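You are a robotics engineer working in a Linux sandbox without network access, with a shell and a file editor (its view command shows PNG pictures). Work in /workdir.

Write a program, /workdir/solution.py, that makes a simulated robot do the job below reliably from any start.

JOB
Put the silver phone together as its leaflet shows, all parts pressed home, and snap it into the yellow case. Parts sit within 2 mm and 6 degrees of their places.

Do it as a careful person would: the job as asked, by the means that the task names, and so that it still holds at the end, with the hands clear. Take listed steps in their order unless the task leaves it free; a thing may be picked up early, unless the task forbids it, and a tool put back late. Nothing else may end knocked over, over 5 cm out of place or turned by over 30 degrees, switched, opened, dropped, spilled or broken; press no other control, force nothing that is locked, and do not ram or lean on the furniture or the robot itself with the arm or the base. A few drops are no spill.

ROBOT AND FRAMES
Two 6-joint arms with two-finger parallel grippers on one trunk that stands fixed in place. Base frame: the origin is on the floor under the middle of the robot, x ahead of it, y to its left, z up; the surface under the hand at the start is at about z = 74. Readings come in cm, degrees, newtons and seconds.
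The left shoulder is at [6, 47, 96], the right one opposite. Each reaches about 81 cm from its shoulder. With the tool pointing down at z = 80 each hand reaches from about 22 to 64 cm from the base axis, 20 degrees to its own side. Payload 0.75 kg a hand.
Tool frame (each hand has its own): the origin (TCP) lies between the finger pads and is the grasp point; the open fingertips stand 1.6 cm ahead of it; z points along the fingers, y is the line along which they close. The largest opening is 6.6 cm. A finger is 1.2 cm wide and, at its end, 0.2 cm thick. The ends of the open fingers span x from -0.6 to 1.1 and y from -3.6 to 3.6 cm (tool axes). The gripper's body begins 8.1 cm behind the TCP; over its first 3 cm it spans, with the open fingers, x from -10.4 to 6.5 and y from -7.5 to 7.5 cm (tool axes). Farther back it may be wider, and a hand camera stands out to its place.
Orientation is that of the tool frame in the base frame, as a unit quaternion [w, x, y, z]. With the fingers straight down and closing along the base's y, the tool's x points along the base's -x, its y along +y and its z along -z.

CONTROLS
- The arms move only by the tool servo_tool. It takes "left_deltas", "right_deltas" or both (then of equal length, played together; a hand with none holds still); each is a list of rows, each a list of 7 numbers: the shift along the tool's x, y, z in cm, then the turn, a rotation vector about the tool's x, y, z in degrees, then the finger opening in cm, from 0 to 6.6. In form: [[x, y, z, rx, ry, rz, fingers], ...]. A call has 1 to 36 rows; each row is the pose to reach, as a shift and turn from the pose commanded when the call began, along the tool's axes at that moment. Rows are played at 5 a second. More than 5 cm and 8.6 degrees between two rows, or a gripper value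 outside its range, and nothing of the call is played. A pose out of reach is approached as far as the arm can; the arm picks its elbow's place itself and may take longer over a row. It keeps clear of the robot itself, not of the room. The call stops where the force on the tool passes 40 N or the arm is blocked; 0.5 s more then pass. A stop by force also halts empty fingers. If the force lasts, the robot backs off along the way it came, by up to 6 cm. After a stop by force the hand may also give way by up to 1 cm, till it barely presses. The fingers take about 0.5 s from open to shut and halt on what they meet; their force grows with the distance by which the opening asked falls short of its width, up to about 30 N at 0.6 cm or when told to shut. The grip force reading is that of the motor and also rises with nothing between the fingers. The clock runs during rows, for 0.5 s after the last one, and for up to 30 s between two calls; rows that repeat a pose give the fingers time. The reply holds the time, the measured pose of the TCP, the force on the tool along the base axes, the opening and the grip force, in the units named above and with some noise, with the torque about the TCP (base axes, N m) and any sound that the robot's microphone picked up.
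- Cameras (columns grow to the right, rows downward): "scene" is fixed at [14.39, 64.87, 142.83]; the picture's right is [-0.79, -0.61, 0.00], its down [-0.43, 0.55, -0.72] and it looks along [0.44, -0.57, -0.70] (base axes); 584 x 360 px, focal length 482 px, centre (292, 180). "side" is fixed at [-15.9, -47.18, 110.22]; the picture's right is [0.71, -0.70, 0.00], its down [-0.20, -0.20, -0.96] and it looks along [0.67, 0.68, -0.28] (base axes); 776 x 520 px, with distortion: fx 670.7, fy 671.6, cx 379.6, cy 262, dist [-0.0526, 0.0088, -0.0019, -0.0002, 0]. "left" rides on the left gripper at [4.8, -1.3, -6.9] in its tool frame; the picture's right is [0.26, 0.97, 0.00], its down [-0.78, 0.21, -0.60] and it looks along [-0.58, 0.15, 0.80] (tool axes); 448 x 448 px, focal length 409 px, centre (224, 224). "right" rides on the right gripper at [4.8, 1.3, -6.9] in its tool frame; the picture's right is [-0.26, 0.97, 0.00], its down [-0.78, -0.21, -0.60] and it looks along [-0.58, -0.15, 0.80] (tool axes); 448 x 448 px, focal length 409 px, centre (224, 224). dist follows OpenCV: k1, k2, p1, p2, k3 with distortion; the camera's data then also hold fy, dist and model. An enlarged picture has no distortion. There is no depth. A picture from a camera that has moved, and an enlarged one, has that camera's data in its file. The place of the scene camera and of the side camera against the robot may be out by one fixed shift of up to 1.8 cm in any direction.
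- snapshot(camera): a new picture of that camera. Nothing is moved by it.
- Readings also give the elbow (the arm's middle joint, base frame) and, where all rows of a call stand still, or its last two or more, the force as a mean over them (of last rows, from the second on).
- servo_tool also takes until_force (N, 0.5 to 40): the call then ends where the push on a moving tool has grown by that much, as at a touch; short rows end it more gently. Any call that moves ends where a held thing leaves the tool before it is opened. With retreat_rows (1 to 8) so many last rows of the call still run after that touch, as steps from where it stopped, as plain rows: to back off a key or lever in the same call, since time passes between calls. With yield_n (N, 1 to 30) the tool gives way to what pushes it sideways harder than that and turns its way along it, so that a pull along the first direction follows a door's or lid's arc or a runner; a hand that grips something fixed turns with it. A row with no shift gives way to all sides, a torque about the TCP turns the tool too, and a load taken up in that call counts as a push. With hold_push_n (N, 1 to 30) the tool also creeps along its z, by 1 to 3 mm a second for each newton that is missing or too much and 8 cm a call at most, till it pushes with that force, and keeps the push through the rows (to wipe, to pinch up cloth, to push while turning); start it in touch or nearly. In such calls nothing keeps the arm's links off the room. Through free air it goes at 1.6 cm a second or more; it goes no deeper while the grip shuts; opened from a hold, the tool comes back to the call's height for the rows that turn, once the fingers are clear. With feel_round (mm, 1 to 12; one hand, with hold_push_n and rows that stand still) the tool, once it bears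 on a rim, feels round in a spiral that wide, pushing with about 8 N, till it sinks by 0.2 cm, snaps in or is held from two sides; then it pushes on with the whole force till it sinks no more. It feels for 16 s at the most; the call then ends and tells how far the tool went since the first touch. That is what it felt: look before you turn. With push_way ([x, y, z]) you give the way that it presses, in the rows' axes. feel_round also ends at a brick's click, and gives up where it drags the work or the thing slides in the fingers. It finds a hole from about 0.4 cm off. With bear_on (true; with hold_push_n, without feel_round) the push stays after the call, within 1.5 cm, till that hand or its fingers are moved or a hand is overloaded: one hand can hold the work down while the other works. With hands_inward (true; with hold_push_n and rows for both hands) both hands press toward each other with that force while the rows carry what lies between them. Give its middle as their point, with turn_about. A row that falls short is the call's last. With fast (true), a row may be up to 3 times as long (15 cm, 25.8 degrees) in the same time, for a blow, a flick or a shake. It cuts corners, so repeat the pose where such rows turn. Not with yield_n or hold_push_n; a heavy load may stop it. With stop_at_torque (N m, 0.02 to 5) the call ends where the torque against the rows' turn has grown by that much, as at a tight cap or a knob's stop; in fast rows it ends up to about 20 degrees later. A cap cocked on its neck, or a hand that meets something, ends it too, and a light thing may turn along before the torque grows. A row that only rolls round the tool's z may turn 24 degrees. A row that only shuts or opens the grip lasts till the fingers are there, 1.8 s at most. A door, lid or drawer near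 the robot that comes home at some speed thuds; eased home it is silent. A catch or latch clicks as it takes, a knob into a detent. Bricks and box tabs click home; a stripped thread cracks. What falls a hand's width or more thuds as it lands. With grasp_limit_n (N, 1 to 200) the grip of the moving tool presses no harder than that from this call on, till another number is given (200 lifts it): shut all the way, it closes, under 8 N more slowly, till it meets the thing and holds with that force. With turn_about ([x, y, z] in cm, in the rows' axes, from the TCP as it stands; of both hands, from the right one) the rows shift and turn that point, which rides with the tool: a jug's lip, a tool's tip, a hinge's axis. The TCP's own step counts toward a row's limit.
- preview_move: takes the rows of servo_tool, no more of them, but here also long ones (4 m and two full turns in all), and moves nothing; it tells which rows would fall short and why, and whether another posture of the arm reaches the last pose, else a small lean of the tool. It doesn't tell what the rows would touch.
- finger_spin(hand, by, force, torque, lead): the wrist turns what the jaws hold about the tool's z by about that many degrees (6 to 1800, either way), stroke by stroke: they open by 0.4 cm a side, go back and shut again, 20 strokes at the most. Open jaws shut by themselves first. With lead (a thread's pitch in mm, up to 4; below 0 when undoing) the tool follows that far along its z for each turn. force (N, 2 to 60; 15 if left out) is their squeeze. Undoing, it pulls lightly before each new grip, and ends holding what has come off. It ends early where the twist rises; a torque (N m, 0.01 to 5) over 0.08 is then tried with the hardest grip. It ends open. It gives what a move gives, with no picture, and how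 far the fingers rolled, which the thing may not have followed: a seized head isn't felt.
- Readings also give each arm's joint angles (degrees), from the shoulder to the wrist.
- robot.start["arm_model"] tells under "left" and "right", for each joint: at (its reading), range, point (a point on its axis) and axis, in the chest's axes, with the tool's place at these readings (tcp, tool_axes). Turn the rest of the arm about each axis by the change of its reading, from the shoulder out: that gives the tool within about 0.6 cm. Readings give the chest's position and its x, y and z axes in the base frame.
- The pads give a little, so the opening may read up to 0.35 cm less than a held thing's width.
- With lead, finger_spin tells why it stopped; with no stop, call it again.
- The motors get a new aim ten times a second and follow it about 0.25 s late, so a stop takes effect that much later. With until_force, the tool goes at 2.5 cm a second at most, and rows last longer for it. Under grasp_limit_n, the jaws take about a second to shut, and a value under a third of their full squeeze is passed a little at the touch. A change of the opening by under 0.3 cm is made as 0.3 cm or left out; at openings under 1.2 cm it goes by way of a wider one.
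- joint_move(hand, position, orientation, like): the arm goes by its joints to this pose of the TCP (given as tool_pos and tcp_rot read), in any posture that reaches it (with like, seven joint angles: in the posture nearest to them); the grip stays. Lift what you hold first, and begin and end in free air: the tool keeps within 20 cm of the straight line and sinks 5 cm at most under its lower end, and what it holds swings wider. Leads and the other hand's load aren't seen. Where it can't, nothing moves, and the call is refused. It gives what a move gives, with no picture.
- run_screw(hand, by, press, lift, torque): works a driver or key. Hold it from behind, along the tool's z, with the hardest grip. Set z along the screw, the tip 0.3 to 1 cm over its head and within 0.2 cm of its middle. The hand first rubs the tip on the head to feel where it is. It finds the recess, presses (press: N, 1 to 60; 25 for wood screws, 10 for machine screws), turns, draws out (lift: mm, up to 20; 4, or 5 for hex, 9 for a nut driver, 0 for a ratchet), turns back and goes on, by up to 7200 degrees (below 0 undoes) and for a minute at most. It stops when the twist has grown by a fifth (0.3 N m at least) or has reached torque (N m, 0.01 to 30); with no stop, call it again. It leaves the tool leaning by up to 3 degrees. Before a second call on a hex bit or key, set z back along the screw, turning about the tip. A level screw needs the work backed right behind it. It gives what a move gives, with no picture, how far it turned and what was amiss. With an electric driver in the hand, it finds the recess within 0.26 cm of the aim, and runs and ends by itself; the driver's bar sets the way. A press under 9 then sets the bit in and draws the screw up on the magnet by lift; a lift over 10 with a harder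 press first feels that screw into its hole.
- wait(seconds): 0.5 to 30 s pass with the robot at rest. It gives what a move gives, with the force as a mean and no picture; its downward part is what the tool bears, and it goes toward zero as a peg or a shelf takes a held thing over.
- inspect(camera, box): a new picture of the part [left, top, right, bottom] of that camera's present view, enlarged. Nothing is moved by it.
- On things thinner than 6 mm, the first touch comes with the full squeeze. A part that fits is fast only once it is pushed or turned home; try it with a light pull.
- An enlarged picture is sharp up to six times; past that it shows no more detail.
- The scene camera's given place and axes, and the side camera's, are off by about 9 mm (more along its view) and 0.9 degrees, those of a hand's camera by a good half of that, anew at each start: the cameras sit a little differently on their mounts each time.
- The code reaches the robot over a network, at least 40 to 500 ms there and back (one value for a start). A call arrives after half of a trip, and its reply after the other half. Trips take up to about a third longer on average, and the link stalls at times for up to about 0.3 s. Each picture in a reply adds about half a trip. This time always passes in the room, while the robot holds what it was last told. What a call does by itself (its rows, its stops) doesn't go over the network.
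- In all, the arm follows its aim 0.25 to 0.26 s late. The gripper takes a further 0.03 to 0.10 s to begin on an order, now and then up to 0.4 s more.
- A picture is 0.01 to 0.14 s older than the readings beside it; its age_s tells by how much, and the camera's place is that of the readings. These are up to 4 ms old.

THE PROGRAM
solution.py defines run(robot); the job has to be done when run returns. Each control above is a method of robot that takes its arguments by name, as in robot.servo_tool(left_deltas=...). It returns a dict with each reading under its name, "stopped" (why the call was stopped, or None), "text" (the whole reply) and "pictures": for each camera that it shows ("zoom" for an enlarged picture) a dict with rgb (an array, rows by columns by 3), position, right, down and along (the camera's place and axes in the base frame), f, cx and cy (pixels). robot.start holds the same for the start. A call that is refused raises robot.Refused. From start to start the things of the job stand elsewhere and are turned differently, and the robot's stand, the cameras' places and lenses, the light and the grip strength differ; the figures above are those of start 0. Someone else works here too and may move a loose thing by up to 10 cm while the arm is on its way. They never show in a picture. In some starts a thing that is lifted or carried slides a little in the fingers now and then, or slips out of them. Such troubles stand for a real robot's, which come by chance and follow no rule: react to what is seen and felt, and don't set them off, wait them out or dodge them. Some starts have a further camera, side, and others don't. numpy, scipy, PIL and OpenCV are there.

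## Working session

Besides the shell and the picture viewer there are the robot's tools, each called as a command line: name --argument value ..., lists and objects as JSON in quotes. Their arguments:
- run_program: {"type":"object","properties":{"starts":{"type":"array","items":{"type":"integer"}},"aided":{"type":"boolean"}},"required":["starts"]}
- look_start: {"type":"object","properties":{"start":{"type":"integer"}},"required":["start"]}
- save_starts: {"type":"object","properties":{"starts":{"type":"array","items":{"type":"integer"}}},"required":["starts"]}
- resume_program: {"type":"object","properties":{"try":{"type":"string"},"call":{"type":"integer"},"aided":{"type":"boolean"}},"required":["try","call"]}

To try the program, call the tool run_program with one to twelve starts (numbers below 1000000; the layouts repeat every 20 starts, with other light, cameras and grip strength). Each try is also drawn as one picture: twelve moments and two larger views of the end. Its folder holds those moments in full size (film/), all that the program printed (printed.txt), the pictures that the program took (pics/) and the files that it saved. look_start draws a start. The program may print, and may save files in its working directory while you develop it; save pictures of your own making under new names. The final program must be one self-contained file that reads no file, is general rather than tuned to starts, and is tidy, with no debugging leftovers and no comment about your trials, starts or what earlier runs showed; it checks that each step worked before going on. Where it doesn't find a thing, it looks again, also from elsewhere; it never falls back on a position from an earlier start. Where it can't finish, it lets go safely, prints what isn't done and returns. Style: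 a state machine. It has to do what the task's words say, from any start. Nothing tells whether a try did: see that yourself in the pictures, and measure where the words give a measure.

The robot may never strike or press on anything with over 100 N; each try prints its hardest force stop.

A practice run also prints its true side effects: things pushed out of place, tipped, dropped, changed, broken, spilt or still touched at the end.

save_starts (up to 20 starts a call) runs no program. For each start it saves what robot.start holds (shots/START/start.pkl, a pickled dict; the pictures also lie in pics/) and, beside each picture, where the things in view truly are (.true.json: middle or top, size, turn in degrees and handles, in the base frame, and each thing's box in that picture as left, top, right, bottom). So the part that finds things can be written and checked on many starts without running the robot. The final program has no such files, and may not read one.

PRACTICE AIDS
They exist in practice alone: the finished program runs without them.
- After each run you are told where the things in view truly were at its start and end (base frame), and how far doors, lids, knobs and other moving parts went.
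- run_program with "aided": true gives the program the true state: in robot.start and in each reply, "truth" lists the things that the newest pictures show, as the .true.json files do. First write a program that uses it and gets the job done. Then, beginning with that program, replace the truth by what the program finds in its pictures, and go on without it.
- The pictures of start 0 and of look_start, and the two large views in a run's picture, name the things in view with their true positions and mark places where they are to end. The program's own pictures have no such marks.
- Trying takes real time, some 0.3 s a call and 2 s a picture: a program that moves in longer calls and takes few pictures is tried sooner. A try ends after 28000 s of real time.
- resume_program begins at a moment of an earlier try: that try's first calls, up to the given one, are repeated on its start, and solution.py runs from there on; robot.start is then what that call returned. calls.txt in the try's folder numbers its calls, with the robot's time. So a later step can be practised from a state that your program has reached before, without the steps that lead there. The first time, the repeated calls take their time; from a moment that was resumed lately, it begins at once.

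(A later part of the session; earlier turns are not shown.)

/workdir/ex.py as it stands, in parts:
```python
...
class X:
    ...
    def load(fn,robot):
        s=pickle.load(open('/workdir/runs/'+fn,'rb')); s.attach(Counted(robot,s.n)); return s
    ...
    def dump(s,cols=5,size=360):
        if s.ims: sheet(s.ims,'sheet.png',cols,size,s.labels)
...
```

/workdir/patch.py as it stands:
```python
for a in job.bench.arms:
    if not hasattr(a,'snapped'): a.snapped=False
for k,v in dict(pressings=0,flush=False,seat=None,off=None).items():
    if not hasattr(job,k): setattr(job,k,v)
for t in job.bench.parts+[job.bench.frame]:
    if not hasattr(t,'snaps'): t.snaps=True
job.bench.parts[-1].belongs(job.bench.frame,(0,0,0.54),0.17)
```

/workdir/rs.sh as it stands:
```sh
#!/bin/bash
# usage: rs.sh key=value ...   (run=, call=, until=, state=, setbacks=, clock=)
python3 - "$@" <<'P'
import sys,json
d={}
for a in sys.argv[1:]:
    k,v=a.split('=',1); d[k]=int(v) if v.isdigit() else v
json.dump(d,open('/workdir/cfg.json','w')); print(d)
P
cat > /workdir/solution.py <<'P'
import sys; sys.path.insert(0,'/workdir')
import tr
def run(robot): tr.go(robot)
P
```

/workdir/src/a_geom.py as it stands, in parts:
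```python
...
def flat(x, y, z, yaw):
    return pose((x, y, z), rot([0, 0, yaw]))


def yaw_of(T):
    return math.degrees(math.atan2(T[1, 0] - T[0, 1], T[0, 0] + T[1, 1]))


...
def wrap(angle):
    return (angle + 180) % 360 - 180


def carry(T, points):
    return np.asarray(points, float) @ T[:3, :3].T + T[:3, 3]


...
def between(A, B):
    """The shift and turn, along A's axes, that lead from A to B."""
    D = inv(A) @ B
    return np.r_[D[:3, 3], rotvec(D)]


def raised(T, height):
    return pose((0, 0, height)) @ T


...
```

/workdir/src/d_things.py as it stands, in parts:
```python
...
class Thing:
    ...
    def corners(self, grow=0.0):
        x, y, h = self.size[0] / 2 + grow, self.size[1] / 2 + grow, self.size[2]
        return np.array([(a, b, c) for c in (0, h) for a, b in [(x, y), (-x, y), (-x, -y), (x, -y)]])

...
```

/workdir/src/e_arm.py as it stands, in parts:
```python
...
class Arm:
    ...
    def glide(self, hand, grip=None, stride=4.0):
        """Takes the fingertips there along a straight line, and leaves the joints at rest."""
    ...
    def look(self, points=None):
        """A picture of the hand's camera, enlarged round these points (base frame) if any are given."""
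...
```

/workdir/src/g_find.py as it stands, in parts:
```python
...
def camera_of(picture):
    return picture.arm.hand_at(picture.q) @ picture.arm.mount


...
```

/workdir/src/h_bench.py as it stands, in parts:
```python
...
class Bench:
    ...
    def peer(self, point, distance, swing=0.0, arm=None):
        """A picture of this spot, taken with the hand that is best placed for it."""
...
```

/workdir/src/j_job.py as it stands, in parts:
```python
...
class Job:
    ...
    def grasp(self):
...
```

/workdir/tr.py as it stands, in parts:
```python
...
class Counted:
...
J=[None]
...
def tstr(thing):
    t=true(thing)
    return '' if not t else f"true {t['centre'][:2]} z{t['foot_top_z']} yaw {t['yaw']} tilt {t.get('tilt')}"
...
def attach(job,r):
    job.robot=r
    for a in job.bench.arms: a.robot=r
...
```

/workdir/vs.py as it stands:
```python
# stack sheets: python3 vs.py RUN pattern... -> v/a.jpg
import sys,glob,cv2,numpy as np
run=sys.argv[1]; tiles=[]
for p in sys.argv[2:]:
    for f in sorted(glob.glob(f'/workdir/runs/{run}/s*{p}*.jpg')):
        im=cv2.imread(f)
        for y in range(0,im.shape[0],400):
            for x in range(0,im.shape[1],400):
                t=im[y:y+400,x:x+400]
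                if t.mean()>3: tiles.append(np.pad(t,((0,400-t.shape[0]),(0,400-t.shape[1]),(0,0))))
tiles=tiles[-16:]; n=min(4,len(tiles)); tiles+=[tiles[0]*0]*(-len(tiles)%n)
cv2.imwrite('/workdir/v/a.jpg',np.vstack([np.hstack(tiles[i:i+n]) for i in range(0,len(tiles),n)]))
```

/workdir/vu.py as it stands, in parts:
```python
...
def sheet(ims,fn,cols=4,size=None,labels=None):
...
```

View /workdir/v/a.jpg

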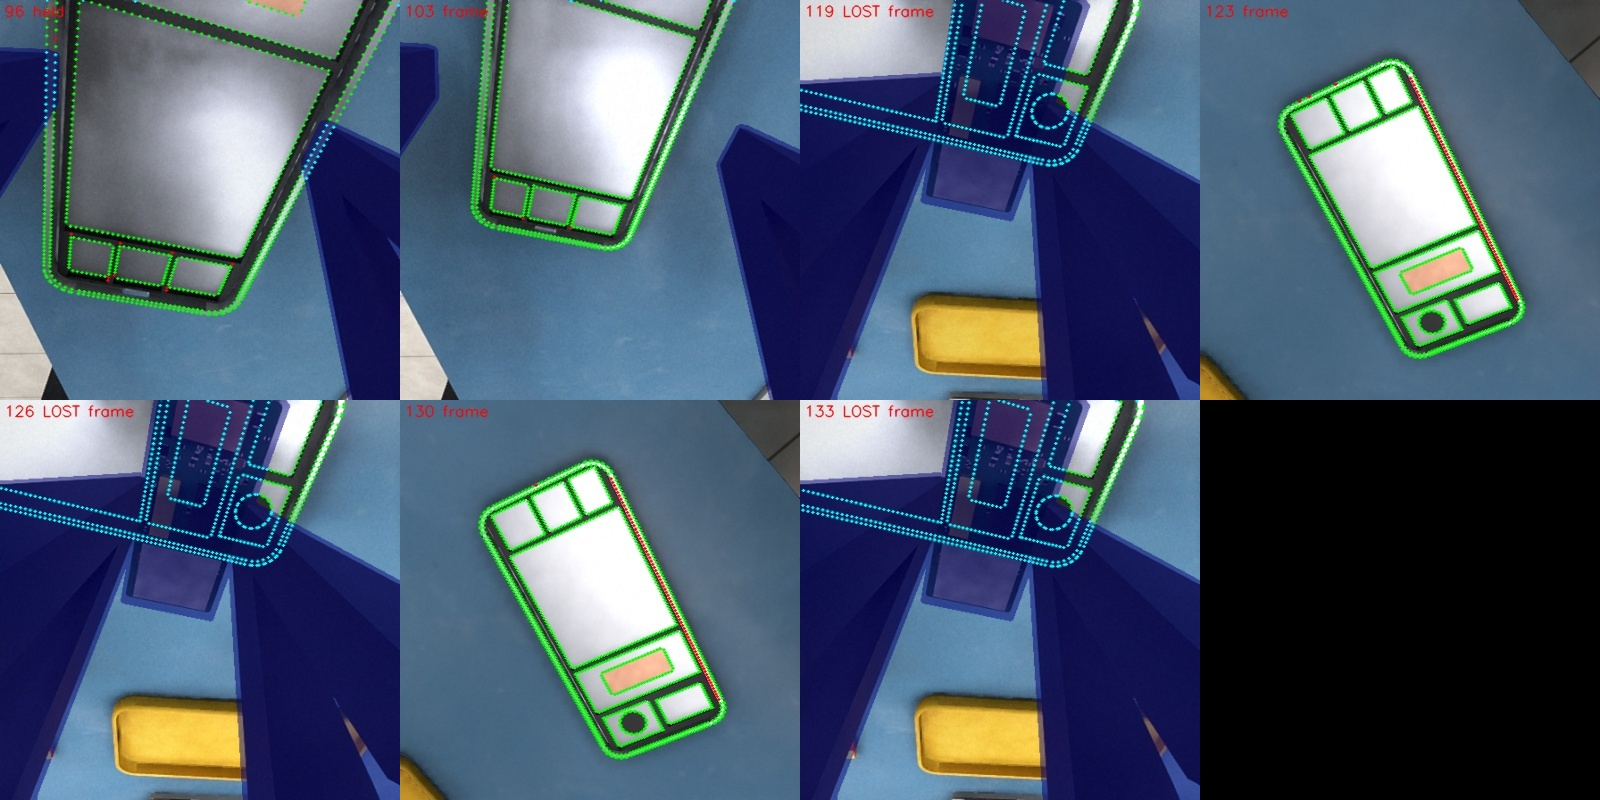

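```bash
cd /workdir && grep -A40 "GRASP shield" runs/040_start3/log.txt | cut -c1-200 | head -48; python3 vs.py 040_start3 grasp_shield
```

```text
[135] t=177 GRASP shield
  [137] see shield s0.87 v1.00 (44.42,19.30,75.30) yaw -59.9 tilt 0.1 moved [-0.15 -0.01  0.   -0.05 -0.16 -0.18] true [44.0, 19.6] z[75.3, 75.4] yaw -60.0 tilt 0
  [139] see shield s0.79 v1.00 (44.44,19.30,75.28) yaw -59.7 tilt 0.5 moved [-0.01  0.02 -0.02 -0.41  0.15  0.14] true [44.0, 19.6] z[75.3, 75.4] yaw -60.0 tilt 0
  [139] ease 0 calls [-0.03 -0.05 -0.22 -0.5 ] -> [-0.03 -0.05 -0.22 -0.5 ] 0.0
  [142] ease 2 calls [ 0.   -0.   -0.21 -0.13] -> [-0.04 -0.01 -0.05  0.24] 0.0
  [143] follow shield s0.74 v1.00 [ 0.02 -0.01  0.   -0.09  0.11  0.03]
  [146] stopped: stopped in row 4 (left hand): the held thing left the tool; the commanded pose is now the measured one
  TROUBLE stopped in row 4 (left hand): the held thing left the tool; the commanded pose is now the measured one
[146] t=191 BACK_OFF shield
[149] t=194 CHOOSE shield
  [153] see shield s0.79 v1.00 (44.34,19.45,75.18) yaw -58.5 tilt 4.0 moved [-0.04  0.16 -1.36  3.92  1.64  1.62] true [43.8, 19.8] z[75.3, 75.4] yaw -60.0 tilt 0
  plan shield left turn 90 at [ 0.    0.   -0.08] lean 0 cost 0.49 seat cpu 1.0
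[153] t=198 GRASP shield
  [155] see shield s0.86 v1.00 (44.26,19.41,75.40) yaw -59.5 tilt 0.2 moved [-0.03 -0.03  0.1   0.09 -0.17 -0.16] true [43.8, 19.8] z[75.3, 75.4] yaw -60.0 tilt 0
  [157] see shield s0.83 v1.00 (44.30,19.42,75.30) yaw -59.2 tilt 0.6 moved [ 0.01  0.03 -0.01  0.53 -0.15  0.17] true [43.8, 19.8] z[75.3, 75.4] yaw -60.0 tilt 0
  [157] ease 0 calls [ 0.06  0.01 -0.31 -0.3 ] -> [ 0.06  0.01 -0.31 -0.3 ] 0.0
  [163] ease 5 calls [ 0.03 -0.   -0.23 -0.06] -> [-0.09  0.03 -0.01  0.07] 0.010065712115775227
  [164] follow shield s0.80 v1.00 [-0.02  0.04  0.01  0.26  0.05 -0.17]
  [167] stopped: stopped in row 4 (left hand): the held thing left the tool; the commanded pose is now the measured one
  TROUBLE stopped in row 4 (left hand): the held thing left the tool; the commanded pose is now the measured one
[167] t=218 BACK_OFF shield
[170] t=221 CHOOSE shield
  [173] see shield s0.86 v1.00 (44.10,19.52,75.50) yaw -58.2 tilt 2.5 moved [-0.06 -0.06 -1.14 -0.9   1.78  1.19] true [43.7, 19.8] z[75.3, 75.4] yaw -59.0 tilt 0
  plan shield left turn 90 at [ 0.    0.   -0.08] lean 0 cost 0.51 seat cpu 0.8
[173] t=224 GRASP shield
  [175] see shield s0.85 v1.00 (44.17,19.47,75.41) yaw -59.0 tilt 0.1 moved [-0.   -0.02  0.11 -0.05 -0.15 -0.22] true [43.7, 19.8] z[75.3, 75.4] yaw -59.0 tilt 0
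  [177] see shield s0.81 v1.00 (44.19,19.51,75.28) yaw -58.8 tilt 0.1 moved [-0.02  0.03 -0.03  0.11 -0.    0.04] true [43.7, 19.8] z[75.3, 75.4] yaw -59.0 tilt 0
  [177] ease 0 calls [ 0.03  0.02 -0.25 -0.31] -> [ 0.03  0.02 -0.25 -0.31] 0.0
  [180] ease 2 calls [-0.09  0.02 -0.15  0.08] -> [ 0.01  0.01  0.03 -0.28] 0.061155255029191835
  [181] follow shield s0.83 v1.00 [ 0.01 -0.01  0.06  0.16  0.1  -0.07]
  [184] stopped: stopped in row 4 (left hand): the held thing left the tool; the commanded pose is now the measured one
  TROUBLE stopped in row 4 (left hand): the held thing left the tool; the commanded pose is now the measured one
```

View /workdir/v/a.jpg

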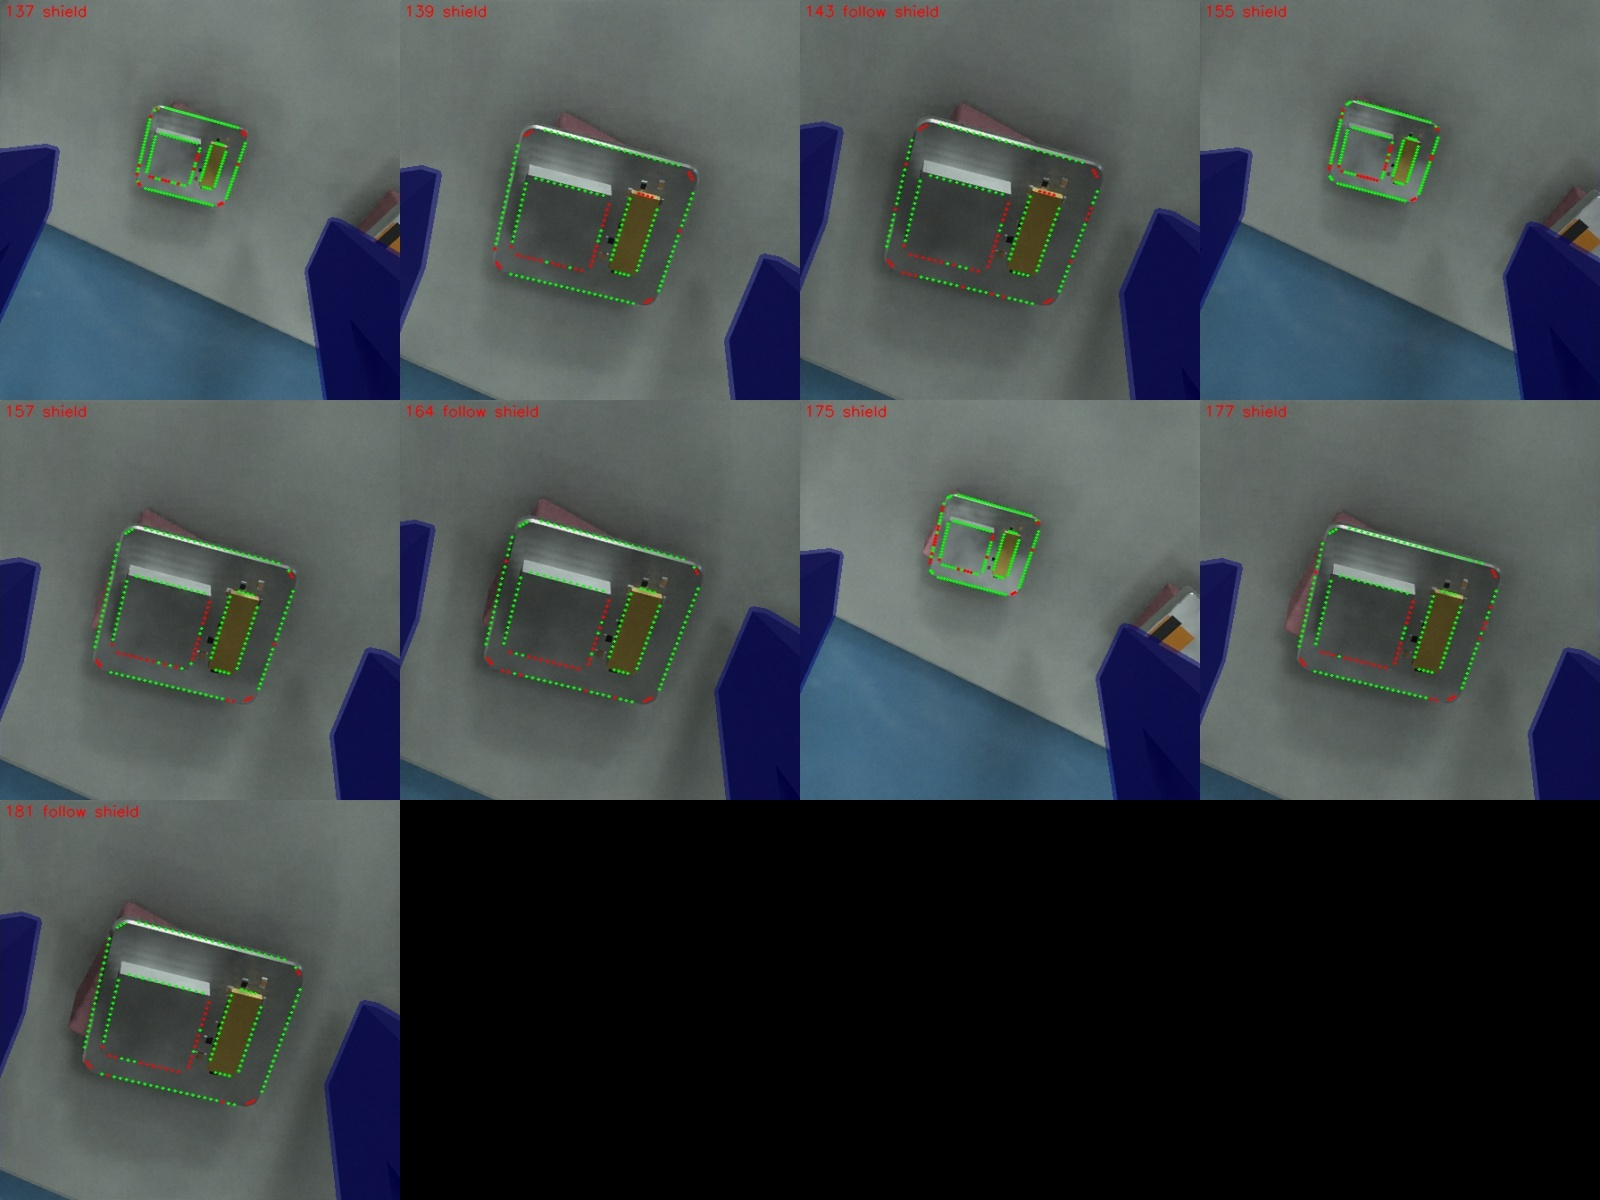

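```bash
cd /workdir && ls runs/040_start3 | head -30 | tr '\n' ' '; sed -n '143,148p' runs/040_start3/calls.txt | cut -c1-400; grep -h "held shield\|opening" runs/040_start8/log.txt runs/040_start11/log.txt | cut -c1-150 | head -24; grep -B8 -A1 "TROUBLE" runs/040_start1/log.txt | cut -c1-190
```

```text
calls.txt ck_0.pkl ck_102.pkl ck_124.pkl ck_126.pkl ck_133.pkl ck_135.pkl ck_146.pkl ck_149.pkl ck_153.pkl ck_167.pkl ck_170.pkl ck_173.pkl ck_184.pkl ck_62.pkl ck_74.pkl ck_84.pkl film film.png log.txt pics printed.txt rec.pkl s0000_survey_logic.jpg s0062_grasp_logic.jpg s0074_lower_logic.jpg s0084_grasp_logic.jpg s0102_lower_logic.jpg s0124_check_logic.jpg s0133_check_logic.jpg 143 186.2 s inspect
144 187.7 s servo_tool
145 189.1 s servo_tool
146 190.9 s servo_tool
147 192.2 s servo_tool
148 193.7 s servo_tool
  [79] held s0.96 v0.62 moved [-0.01 -0.   -0.    0.2   0.13  0.  ] opening 5.8 (44.74,-3.47,77.68) yaw -77.0 tilt 0.3 true [44.3, -3.4] z[77.6, 78.3]
  [81] held s0.95 v0.62 moved [-0.   -0.    0.    0.14  0.1   0.  ] opening 5.8 (34.57,0.49,77.46) yaw -96.9 tilt 0.1 true [34.1, 0.5] z[77.4, 78.1] y
  [103] held s0.86 v0.86 moved [ 0.    0.06 -0.05  0.22 -0.09  0.14] opening 2.12 (48.71,12.07,77.37) yaw -106.4 tilt 0.4 true [48.0, 12.1] z[77.3, 77
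  [106] held s0.79 v0.87 moved [-0.   -0.    0.01 -0.23  0.12 -0.01] opening 2.12 (34.84,3.61,77.81) yaw -97.2 tilt 0.4 true [34.2, 3.6] z[77.9, 78.2]
  [109] held s0.82 v0.86 moved [ 0.    0.    0.    0.23 -0.07  0.08] opening 2.12 (34.94,3.44,74.65) yaw -97.3 tilt 0.3 true [34.3, 3.4] z[74.6, 75.0]
  [140] held s0.80 v0.72 moved [ 0.06 -0.05 -0.18 -2.34 -0.48  0.2 ] opening 1.84 (51.22,17.06,77.25) yaw -92.5 tilt 3.2 true [50.8, 17.2] z[77.5, 77.
  [143] held s0.80 v0.73 moved [-0.    0.01  0.03  0.2  -0.    0.01] opening 1.84 (34.94,3.31,77.71) yaw -97.2 tilt 0.4 true [34.5, 3.4] z[77.9, 78.1]
  [146] held s0.82 v0.72 moved [-0.    0.    0.01 -0.11  0.19 -0.14] opening 1.84 (34.92,3.34,74.88) yaw -97.1 tilt 0.2 true [34.4, 3.4] z[75.1, 75.3]
  [178] held s1.00 v0.83 moved [-0.09  0.01 -0.02 -0.09  0.32  0.18] opening 2.05 (43.60,24.59,77.33) yaw -15.9 tilt 1.2 true [43.1, 24.6] z[77.3, 77.
  [182] held s0.97 v0.83 moved [-0.01 -0.    0.01 -0.37 -0.13 -0.16] opening 2.05 (33.97,5.86,77.81) yaw -97.3 tilt 0.4 true [33.4, 5.8] z[77.8, 78.2]
  [185] held s0.92 v0.83 moved [ 0.01  0.01 -0.01  1.28 -0.81  0.55] opening 2.05 (34.06,5.81,74.54) yaw -96.8 tilt 1.5 true [33.5, 5.7] z[74.6, 75.0]
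  [217] held s0.93 v0.80 moved [-0.01  0.   -0.03  0.37  0.68  0.76] opening 2.12 (52.41,22.05,77.49) yaw -114.7 tilt 0.2 true [51.8, 22.0] z[77.5, 77
  [220] held s0.93 v0.80 moved [-0.04 -0.01  0.08 -1.21 -0.28 -0.62] opening 2.12 (36.39,5.53,77.88) yaw -97.8 tilt 1.2 true [35.9, 5.4] z[77.8, 78.3]
  [223] held s0.88 v0.80 moved [ 0.02  0.   -0.03 -1.01  0.92 -0.25] opening 2.12 (36.56,5.49,74.55) yaw -97.5 tilt 1.0 true [36.0, 5.4] z[74.5, 75.0]
  [254] held s0.78 v0.67 moved [ 0.01 -0.03 -0.07 -2.35  0.47 -0.6 ] opening 1.4 (43.67,-24.63,77.60) yaw -75.6 tilt 2.1 true [43.2, -24.5] z[77.7, 78
  [257] held s0.88 v0.67 moved [ 0.01  0.01  0.01  1.16 -2.5   0.52] opening 1.4 (33.83,-4.52,77.87) yaw -96.7 tilt 2.5 true [33.4, -4.4] z[77.9, 78.4
  [260] held s0.67 v0.67 moved [ 0.   -0.01 -0.02 -1.25  0.58 -0.5 ] opening 1.4 (33.64,-4.66,74.59) yaw -97.9 tilt 1.3 true [33.2, -4.6] z[74.6, 75.1
  [290] held s0.80 v0.67 moved [ 0.04  0.01 -0.03 -0.54 -0.52  0.33] opening 1.12 (45.17,-35.62,77.62) yaw -2.9 tilt 1.3 true [44.6, -35.5] z[77.7, 78
  [294] held s0.93 v0.67 moved [-0.03  0.01 -0.06 -0.15  0.68  0.14] opening 1.12 (32.01,-4.41,77.61) yaw -96.9 tilt 0.8 true [31.5, -4.5] z[77.7, 78.
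  [297] held s1.00 v0.67 moved [ 0.02 -0.01  0.03 -0.8  -0.19  0.11] opening 1.12 (31.95,-4.32,74.58) yaw -97.5 tilt 0.9 true [31.5, -4.4] z[74.6, 75.
  [331] held s1.00 v0.77 moved [-0.06 -0.01 -0.04 -0.2   0.26 -0.43] opening 1.58 (44.38,-30.15,77.56) yaw 85.4 tilt 0.3 true [43.8, -30.1] z[77.6, 78
  [335] held s0.98 v0.77 moved [ 0.    0.    0.    0.17 -0.05  0.04] opening 1.58 (35.28,-4.96,77.66) yaw -97.6 tilt 0.1 true [34.8, -5.0] z[77.5, 78.
  [338] held s1.00 v0.76 moved [-0.   -0.    0.   -0.5   0.26 -0.14] opening 1.58 (35.27,-4.92,74.74) yaw -97.4 tilt 0.4 true [34.8, -4.9] z[74.7, 75.
  [374] held s0.97 v0.85 moved [ 0.01 -0.06 -0.01  0.45  0.6   0.02] opening 5.62 (47.96,-19.70,77.91) yaw 66.1 tilt 6.2 true [47.4, -19.7] z[77.5, 78
  plan shield left turn -90 at [ 0.    0.   -0.08] lean 0 cost 0.64 seat cpu 0.0
[147] t=191 GRASP shield
  [149] see shield s0.84 v1.00 (54.24,26.14,75.29) yaw -73.7 tilt 0.1 moved [-0.05  0.03 -0.01  0.11  0.08 -0.07] true [53.9, 25.5] z[75.3, 75.4] yaw -74.0 tilt 0
  [151] see shield s0.78 v1.00 (54.24,26.13,75.27) yaw -73.6 tilt 0.1 moved [ 0.   -0.   -0.03  0.05 -0.12  0.04] true [53.9, 25.5] z[75.3, 75.4] yaw -74.0 tilt 0
  [151] ease 0 calls [-0.11 -0.19 -0.12  0.06] -> [-0.11 -0.19 -0.12  0.06] 0.0
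  [157] ease 5 calls [-0.09 -0.11 -0.13  0.14] -> [-0.05  0.03 -0.01 -0.01] 0.03517661716159637
  [158] follow shield s0.72 v1.00 [ 0.03 -0.01 -0.    0.08 -0.04  0.02]
  [161] stopped: stopped in row 4 (left hand): the held thing left the tool; the commanded pose is now the measured one
  TROUBLE stopped in row 4 (left hand): the held thing left the tool; the commanded pose is now the measured one
[161] t=209 BACK_OFF shield
--
  plan shield left turn -90 at [ 0.    0.   -0.08] lean 0 cost 0.63 seat cpu 0.8
[168] t=219 GRASP shield
  [171] see shield s0.83 v1.00 (54.21,26.15,75.32) yaw -73.5 tilt 0.2 moved [ 0.02  0.04  0.02  0.12  0.13 -0.09] true [53.9, 25.5] z[75.3, 75.4] yaw -74.0 tilt 0
  [173] see shield s0.76 v1.00 (54.19,26.13,75.26) yaw -73.4 tilt 0.2 moved [ 0.02 -0.02 -0.03  0.13 -0.11  0.07] true [53.9, 25.5] z[75.3, 75.4] yaw -74.0 tilt 0
  [173] ease 0 calls [-0.07  0.04 -0.24 -0.02] -> [-0.07  0.04 -0.24 -0.02] 0.0
  [178] ease 4 calls [ 0.07  0.   -0.21 -0.19] -> [0.1  0.02 0.03 0.04] 0.07415612345035072
  [179] follow shield s0.69 v1.00 [-0.    0.01 -0.    0.05 -0.05  0.09]
  [182] stopped: stopped in row 4 (left hand): the held thing left the tool; the commanded pose is now the measured one
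  TROUBLE stopped in row 4 (left hand): the held thing left the tool; the commanded pose is now the measured one
[182] t=240 BACK_OFF shield
--
  plan shield left turn 180 at [ 0.    0.   -0.08] lean 0 cost 0.72 seat cpu 0.8
[189] t=249 GRASP shield
  [192] see shield s0.92 v1.00 (53.82,26.75,75.27) yaw -78.5 tilt 0.2 moved [ 0.07  0.02 -0.02 -0.05  0.21 -0.12] true [53.5, 26.2] z[75.3, 75.4] yaw -79.0 tilt 0
  [194] see shield s0.85 v1.00 (53.84,26.75,75.23) yaw -78.5 tilt 0.6 moved [ 0.01  0.02 -0.06  0.01  0.57 -0.02] true [53.5, 26.2] z[75.3, 75.4] yaw -79.0 tilt 0
  [194] ease 0 calls [ 0.02 -0.12 -0.04  0.19] -> [ 0.02 -0.12 -0.04  0.19] 0.0
  [196] ease 1 calls [-0.02 -0.02 -0.32  0.18] -> [ 0.02  0.02 -0.02 -0.09] 0.0
  [197] follow shield s0.87 v1.00 [ 0.01 -0.01  0.02 -0.14  0.14  0.01]
  [200] stopped: stopped in row 3 (left hand): the force on the tool passed its limit at 40 N (the readings are from after the stop); the commanded pose is now the measured one
  TROUBLE stopped in row 3 (left hand): the force on the tool passed its limit at 40 N (the readings are from after the stop); the commanded pose is now the measured one
```

```bash
cd /workdir && cat > solution.py <<'E'
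import sys; sys.path.insert(0,'/workdir')
from tr import *
def run(robot):
    job,name,truth=pickle.load(open("/workdir/runs/040_start11/ck_313.pkl",'rb')); r=Counted(robot,313); attach(job,r); J[0]=job
    b=job.bench; out=[]
    for ri in b.risers:
        if ri.T[1,3]>0:
            for sw in (0,-50):
                p=b.peer(ri.T[:3,3]+(0,0,0.8),13,sw)
                z=p.arm.look(carry(ri.T,ri.corners(0.8))); out.append((ri.size,ri.T,camera_of(z),z.rgb.astype(np.uint8),z.f,z.centre))
    pickle.dump((out,[bd.T for bd in b.boards]),open('out.pkl','wb'))
E
ls runs/040_start11/ck_* | tr '\n' ' '; grep -A16 "GRASP motor" runs/040_start11/log.txt | cut -c1-200 | head -34; python3 vs.py 040_start11 _motor
```

```text
runs/040_start11/ck_0.pkl runs/040_start11/ck_110.pkl runs/040_start11/ck_122.pkl runs/040_start11/ck_131.pkl runs/040_start11/ck_133.pkl runs/040_start11/ck_139.pkl runs/040_start11/ck_141.pkl runs/040_start11/ck_153.pkl runs/040_start11/ck_164.pkl runs/040_start11/ck_166.pkl runs/040_start11/ck_172.pkl runs/040_start11/ck_174.pkl runs/040_start11/ck_187.pkl runs/040_start11/ck_210.pkl runs/040_start11/ck_212.pkl runs/040_start11/ck_222.pkl runs/040_start11/ck_224.pkl runs/040_start11/ck_235.pkl runs/040_start11/ck_244.pkl runs/040_start11/ck_246.pkl runs/040_start11/ck_259.pkl runs/040_start11/ck_261.pkl runs/040_start11/ck_273.pkl runs/040_start11/ck_276.pkl runs/040_start11/ck_282.pkl runs/040_start11/ck_294.pkl runs/040_start11/ck_303.pkl runs/040_start11/ck_305.pkl runs/040_start11/ck_311.pkl runs/040_start11/ck_313.pkl runs/040_start11/ck_321.pkl runs/040_start11/ck_322.pkl runs/040_start11/ck_326.pkl runs/040_start11/ck_336.pkl runs/040_start11/ck_337.pkl runs/040_start11/ck_341.pkl runs/040_start11/ck_346.pkl runs/040_start11/ck_65.pkl runs/040_start11/ck_78.pkl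 runs/040_start11/ck_87.pkl runs/040_start11/ck_99.pkl [313] t=476 GRASP motor
  [317] see motor s0.92 v1.00 (31.76,-17.93,75.31) yaw -13.3 tilt 0.1 moved [-0.02  0.02  0.01  0.13 -0.02  0.03] true [31.9, -17.5] z[75.3, 75.7] yaw -13.0 tilt 0
  [319] see motor s0.68 v1.00 (31.77,-17.93,75.31) yaw -13.3 tilt 0.1 moved [ 0.01  0.01  0.01 -0.04 -0.07  0.02] true [31.9, -17.5] z[75.3, 75.7] yaw -13.0 tilt 0
  [319] ease 0 calls [ 0.02  0.04 -0.16  0.06] -> [ 0.02  0.04 -0.16  0.06] 0.0
  [320] ease 0 calls [-0.05  0.08 -0.03  0.1 ] -> [-0.05  0.08 -0.03  0.1 ] 0.0
  measure failed motor [(0.54, 1.0), (0.54, 1.0), (0.54, 1.0)] true [31.9, -17.5] z[75.3, 75.7] yaw -13.0 tilt 0
  TROUBLE the vibration motor isn't where it was
[321] t=491 BACK_OFF motor
[322] t=494 CHOOSE motor
  [326] see motor s0.91 v1.00 (31.81,-17.95,75.26) yaw -13.2 tilt 0.6 moved [ 0.05 -0.01 -0.04 -0.6  -0.04  0.04] true [31.9, -17.5] z[75.3, 75.7] yaw -13.0 tilt 0
  plan motor right turn 180 at [0.   0.   0.12] lean 0 cost 0.51 seat cpu 0.4
[326] t=500 GRASP motor
  [329] see motor s0.89 v1.00 (31.78,-17.95,75.26) yaw -13.3 tilt 0.1 moved [-0.02 -0.   -0.04  0.08  0.06 -0.1 ] true [31.9, -17.5] z[75.3, 75.7] yaw -13.0 tilt 0
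  [331] see motor s0.67 v1.00 (31.78,-17.95,75.32) yaw -13.3 tilt 0.1 moved [-0.02  0.    0.02 -0.03 -0.12 -0.04] true [31.9, -17.5] z[75.3, 75.7] yaw -13.0 tilt 0
  [331] ease 0 calls [-0.09 -0.16 -0.05  0.09] -> [-0.09 -0.16 -0.05  0.09] 0.0
  [335] ease 3 calls [-0.04  0.   -0.24  0.24] -> [ 0.05 -0.04  0.01  0.02] 0.017556131238137596
  measure failed motor [(0.54, 1.0), (0.54, 1.0), (0.54, 1.0)] true [31.9, -17.5] z[75.3, 75.7] yaw -13.0 tilt 0
  TROUBLE the vibration motor isn't where it was
[336] t=516 BACK_OFF motor
[337] t=518 CHOOSE motor
  [341] see motor s0.91 v1.00 (31.82,-17.93,75.27) yaw -13.2 tilt 0.7 moved [ 0.04  0.02 -0.03 -0.68  0.13  0.03] true [31.9, -17.5] z[75.3, 75.7] yaw -13.0 tilt 0
  plan motor right turn 180 at [0.   0.   0.12] lean 0 cost 0.51 seat cpu 0.4
[341] t=524 GRASP motor
  [344] see motor s0.87 v1.00 (31.77,-17.95,75.29) yaw -13.2 tilt 0.1 moved [-0.04 -0.03 -0.01  0.15  0.04 -0.01] true [31.9, -17.5] z[75.3, 75.7] yaw -13.0 tilt 0
  measure failed motor [(0.58, 1.0), (0.24, 1.0)] true [31.9, -17.5] z[75.3, 75.7] yaw -13.0 tilt 0
  TROUBLE the vibration motor isn't where it was
```

resume_program --try "040_start11" --call 313 --aided true

```text
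start 11: the program ran to its end; ended at 517 s after 26 calls; force stops 0; side effects: none; picture: runs/041_start11/film.png
truly, at the start (base frame, cm): yellow phone case middle [43.1, 6.1, 74.4], turned -88.0 degrees; earpiece speaker middle [32.0, 32.5, 75.5], turned -17.0 degrees; square loudspeaker middle [32.2, -12.0, 75.5], turned -105.0 degrees; vibration motor middle [31.9, -17.5, 75.5], turned -13.0 degrees; silver phone frame middle [29.1, 6.1, 74.3], turned -72.0 degrees; green logic board middle [36.6, 20.1, 75.4], turned -107.0 degrees; steel shield lid middle [39.5, 24.9, 75.4], turned -93.0 degrees; camera module middle [40.6, 29.8, 75.5], turned -116.0 degrees; blue charging board middle [32.5, -6.5, 75.5], turned -85.0 degrees; slim red battery middle [30.1, 6.3, 74.7], turned 0.0 degrees; black touch screen middle [40.7, -12.4, 75.4], turned -96.0 degrees; square parts board middle [34.4, 26.0, 74.6], turned -107.0 degrees; square parts board middle [37.2, -12.2, 74.6], turned -93.0 degrees; smartphone leaflet middle [63.1, 2.2, 87.3], turned -100.0 degrees; green plug middle [42.2, 52.1, 74.5], turned -90.0 degrees
truly, at the end (base frame, cm): yellow phone case middle [43.1, 6.1, 74.4], turned -88.0 degrees; earpiece speaker middle [28.9, 11.1, 74.3], turned -91.0 degrees; square loudspeaker middle [32.2, -12.0, 75.5], turned -105.0 degrees; vibration motor middle [31.9, -17.5, 75.5], turned -13.0 degrees; silver phone frame middle [30.0, 5.9, 74.3], turned -91.0 degrees; green logic board middle [30.1, 8.8, 74.3], turned -90.0 degrees; steel shield lid middle [30.0, 8.8, 74.5], turned -89.0 degrees; camera module middle [31.4, 11.1, 74.3], turned -91.0 degrees; blue charging board middle [29.7, 0.7, 74.3], turned -91.0 degrees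; slim red battery middle [47.9, 22.1, 74.2], turned 1.0 degrees; black touch screen middle [40.7, -12.4, 75.4], turned -96.0 degrees; square parts board middle [34.4, 26.0, 74.6], turned -107.0 degrees; green plug middle [42.2, 52.1, 74.5], turned -90.0 degrees; green lead middle [30.9, 55.5, 74.2]; green plug middle [42.2, 58.9, 74.5], turned -90.0 degrees; smartphone leaflet middle [63.1, 2.2, 87.3], turned -100.0 degrees
```

View /workdir/v/a.jpg

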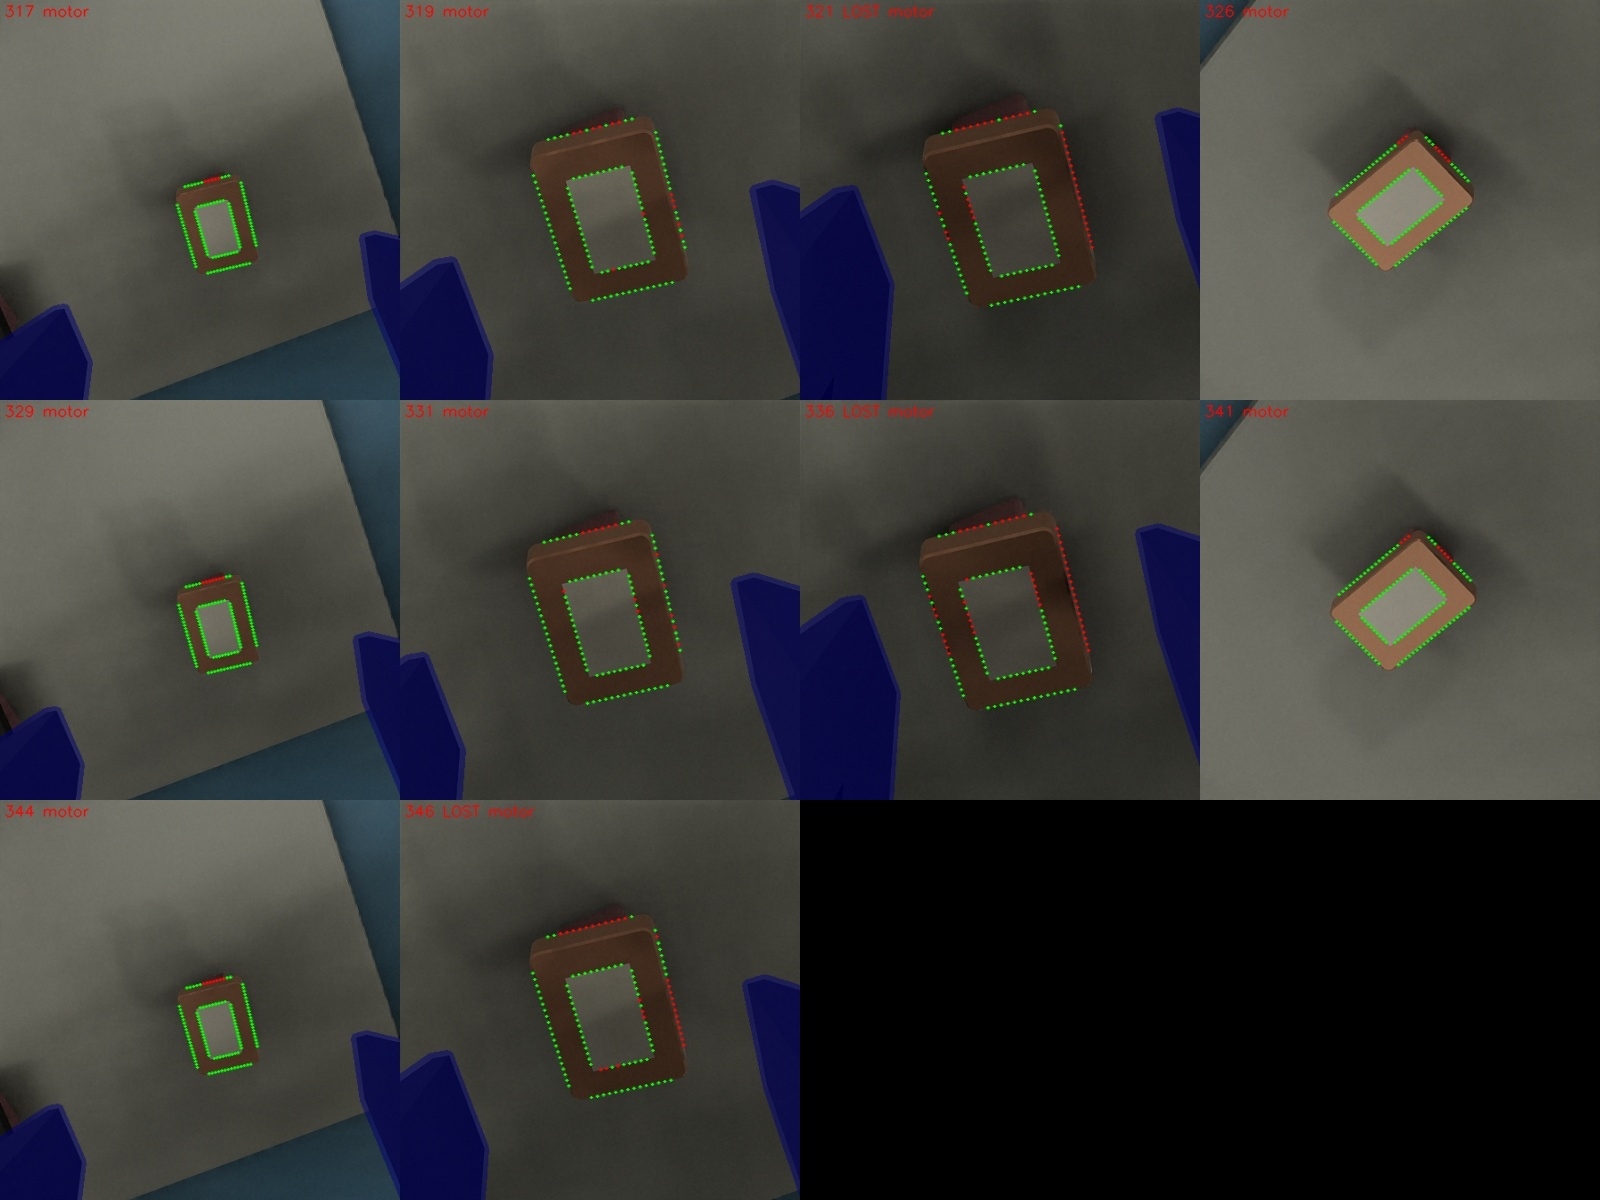

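```bash
cd /workdir && cat > x1.py <<'E'
from dev import *
out,boards=pickle.load(open('runs/041_start11/out.pkl','rb'))
ims=[];lab=[]
for size,T,C,rgb,f,c in out:
    plane=inv(C)@flat(*T[:2,3],TABLE+RISER_TOP,yaw_of(T))
    cell=0.0125;n=400
    K=np.array([[f,0,c[0]],[0,f,c[1]],[0,0,1]]); H=K@plane[:3,[0,1,3]]@np.array([[cell,0,-200*cell],[0,-cell,200*cell],[0,0,1]])
    v=cv2.warpPerspective(rgb,H,(n,n),flags=cv2.INTER_LINEAR|cv2.WARP_INVERSE_MAP)
    for g,col in((0,(0,255,0)),(0.5,(0,255,255))):
        sx,sy=(size[:2]+g)/2/cell; cv2.rectangle(v,(int(200-sx),int(200-sy)),(int(200+sx),int(200+sy)),col,1)
    ims.append(v); lab.append(f'{size[:2]} {wrap(yaw_of(T)-yaw_of(boards[0])):.0f} {wrap(yaw_of(T)-yaw_of(boards[1])):.0f}')
sheet(ims,'v/a.jpg',4,400,lab)
E
python3 x1.py
```

```text
(no output)
```

View /workdir/v/a.jpg

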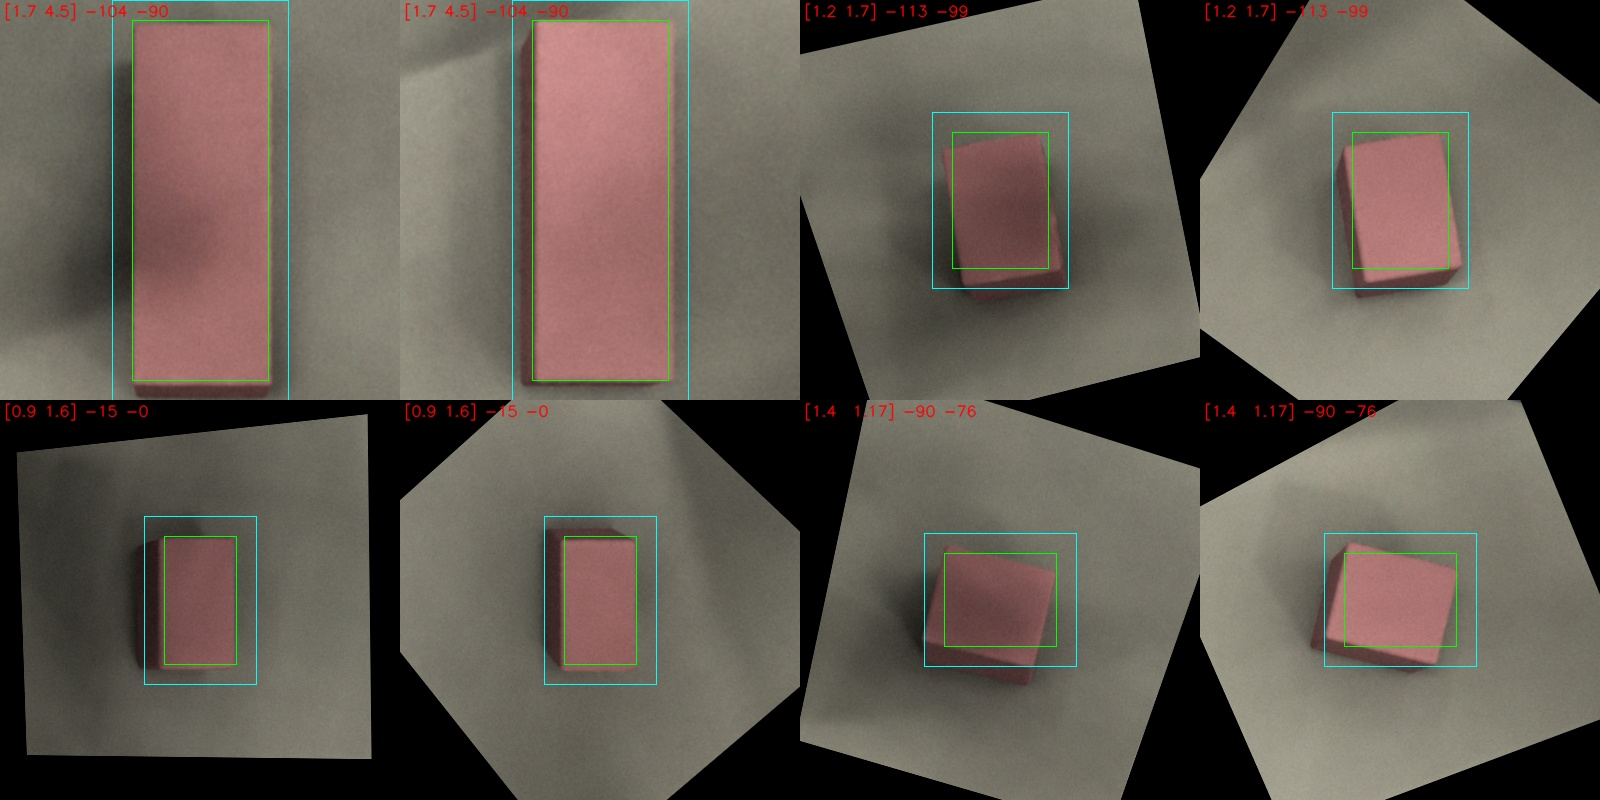

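```bash
cd /workdir && cat > solution.py <<'E'
import sys; sys.path.insert(0,'/workdir')
from tr import *
def run(robot):
    job,name,truth=pickle.load(open("/workdir/runs/040_start3/ck_135.pkl",'rb')); r=Counted(robot,135); attach(job,r); J[0]=job
    arm=job.arm; th=job.plan.thing; ims=[]; lab=[]
    _jaws=Arm.jaws
    def pic(l):
        z=arm.look(carry(arm.hand,np.array([(-1.5,-1.8,0),(1.5,1.8,0)]))); ims.append(z.rgb.astype(np.uint8)); lab.append(l)
        print(l,'open',arm.opening,'gf',r.last['left_gripper_force'],'F',arm.force,'rel',between(th.T@job.plan.grasp.hand,arm.hand),tstr(th))
    def jaws(self,g,**o):
        _jaws(self,g,**o); pic(f'jaws {g:.2f}')
        if g==0:
            _jaws(self,g); pic('again')
            for h in (0.4,0.4,0.5):
                try: arm.glide(raised(arm.hand,h),stride=0.5)
                except Trouble as e: print(e)
                pic('up')
            raise Stop
    Arm.jaws=jaws
    try: Job.grasp.plain(job)
    except Stop: pass
    sheet(ims,'out.jpg',3,500,lab)
E
```

```text
(no output)
```

resume_program --try "040_start3" --call 135 --aided true

```text
start 3: the program crashed; ended at 234 s after 44 calls; force stops 0; side effects: sp frame is still touched; picture: runs/042_start3/film.png
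truly, at the start (base frame, cm): yellow phone case middle [51.4, -5.6, 74.4], turned -43.0 degrees; earpiece speaker middle [33.5, 21.8, 75.5], turned 16.0 degrees; square loudspeaker middle [40.1, -29.4, 75.5], turned -98.0 degrees; vibration motor middle [40.5, -34.9, 75.5], turned -6.0 degrees; silver phone frame middle [37.8, -6.8, 74.3], turned -90.0 degrees; green logic board middle [44.1, 13.9, 75.4], turned -74.0 degrees; steel shield lid middle [44.0, 19.6, 75.4], turned -60.0 degrees; camera module middle [42.2, 24.3, 75.5], turned -83.0 degrees; blue charging board middle [39.7, -23.9, 75.5], turned -78.0 degrees; slim red battery middle [40.9, 8.8, 74.6], turned 12.0 degrees; black touch screen middle [48.6, -28.8, 75.4], turned -89.0 degrees; square parts board middle [39.1, 17.7, 74.6], turned -74.0 degrees; square parts board middle [45.1, -29.0, 74.6], turned -86.0 degrees; smartphone leaflet middle [73.3, -6.6, 87.3], turned -98.0 degrees; blue silicone pad middle [42.0, -63.8, 75.4], turned -88.0 degrees; green plug middle [47.2, 42.1, 74.5], turned -90.0 degrees
truly, at the end (base frame, cm): yellow phone case middle [51.4, -5.6, 74.4], turned -43.0 degrees; earpiece speaker middle [33.5, 21.8, 75.5], turned 16.0 degrees; square loudspeaker middle [40.1, -29.4, 75.5], turned -98.0 degrees; vibration motor middle [40.5, -34.9, 75.5], turned -6.0 degrees; silver phone frame middle [28.6, -1.8, 74.3], turned -90.0 degrees; green logic board middle [28.6, 1.1, 74.3], turned -90.0 degrees; steel shield lid middle [44.0, 19.6, 75.4], turned -60.0 degrees; camera module middle [42.2, 24.3, 75.5], turned -83.0 degrees; blue charging board middle [39.7, -23.9, 75.5], turned -78.0 degrees; slim red battery middle [40.9, 8.8, 74.6], turned 12.0 degrees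; black touch screen middle [48.6, -28.8, 75.4], turned -89.0 degrees; square parts board middle [39.1, 17.7, 74.6], turned -74.0 degrees; square parts board middle [45.1, -29.0, 74.6], turned -86.0 degrees; blue silicone pad middle [42.0, -63.8, 75.4], turned -88.0 degrees; smartphone leaflet middle [73.3, -6.6, 87.3], turned -98.0 degrees; green plug middle [47.2, 42.1, 74.5], turned -90.0 degrees
Traceback (most recent call last):
  File "solution.py", line 20, in run
    try: Job.grasp.plain(job)
         ~~~~~~~~~~~~~~~^^^^^
  File "/workdir/src/j_job.py", line 90, in grasp
    raise Trouble("the fingers can't get beside the " + thing.name)
dev.Trouble: the fingers can't get beside the logic board
```

View /workdir/runs/042_start3/out.jpg

```text
The path /workdir/runs/042_start3/out.jpg does not exist. Please provide a valid path.
```

```bash
cd /workdir && cat > patch.py <<'E'
def _hook(job=job):
    import tr
    _jaws=Arm.jaws; ims=[]; lab=[]
    def pic(l):
        arm=job.arm; th=job.plan.thing; r=job.robot
        z=arm.look(carry(arm.hand,np.array([(-1.5,-1.8,0),(1.5,1.8,0)]))); ims.append(z.rgb.astype(np.uint8)); lab.append(l)
        print(l,'open',arm.opening,'gf',r.last['left_gripper_force'],'F',arm.force,'rel',between(th.T@job.plan.grasp.hand,arm.hand),tstr(th))
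    def jaws(self,g,**o):
        _jaws(self,g,**o); pic(f'jaws {g:.2f}')
        if g==0:
            _jaws(self,g); pic('again')
            for h in (0.4,0.4,0.5):
                try: self.glide(raised(self.hand,h),stride=0.5)
                except Trouble as e: print(e)
                pic('up')
            sheet(ims,'out.jpg',3,500,lab); raise Stop
    Arm.jaws=jaws
_hook()
E
./rs.sh run=040_start3 call=135
```

```text
{'run': '040_start3', 'call': 135}
```

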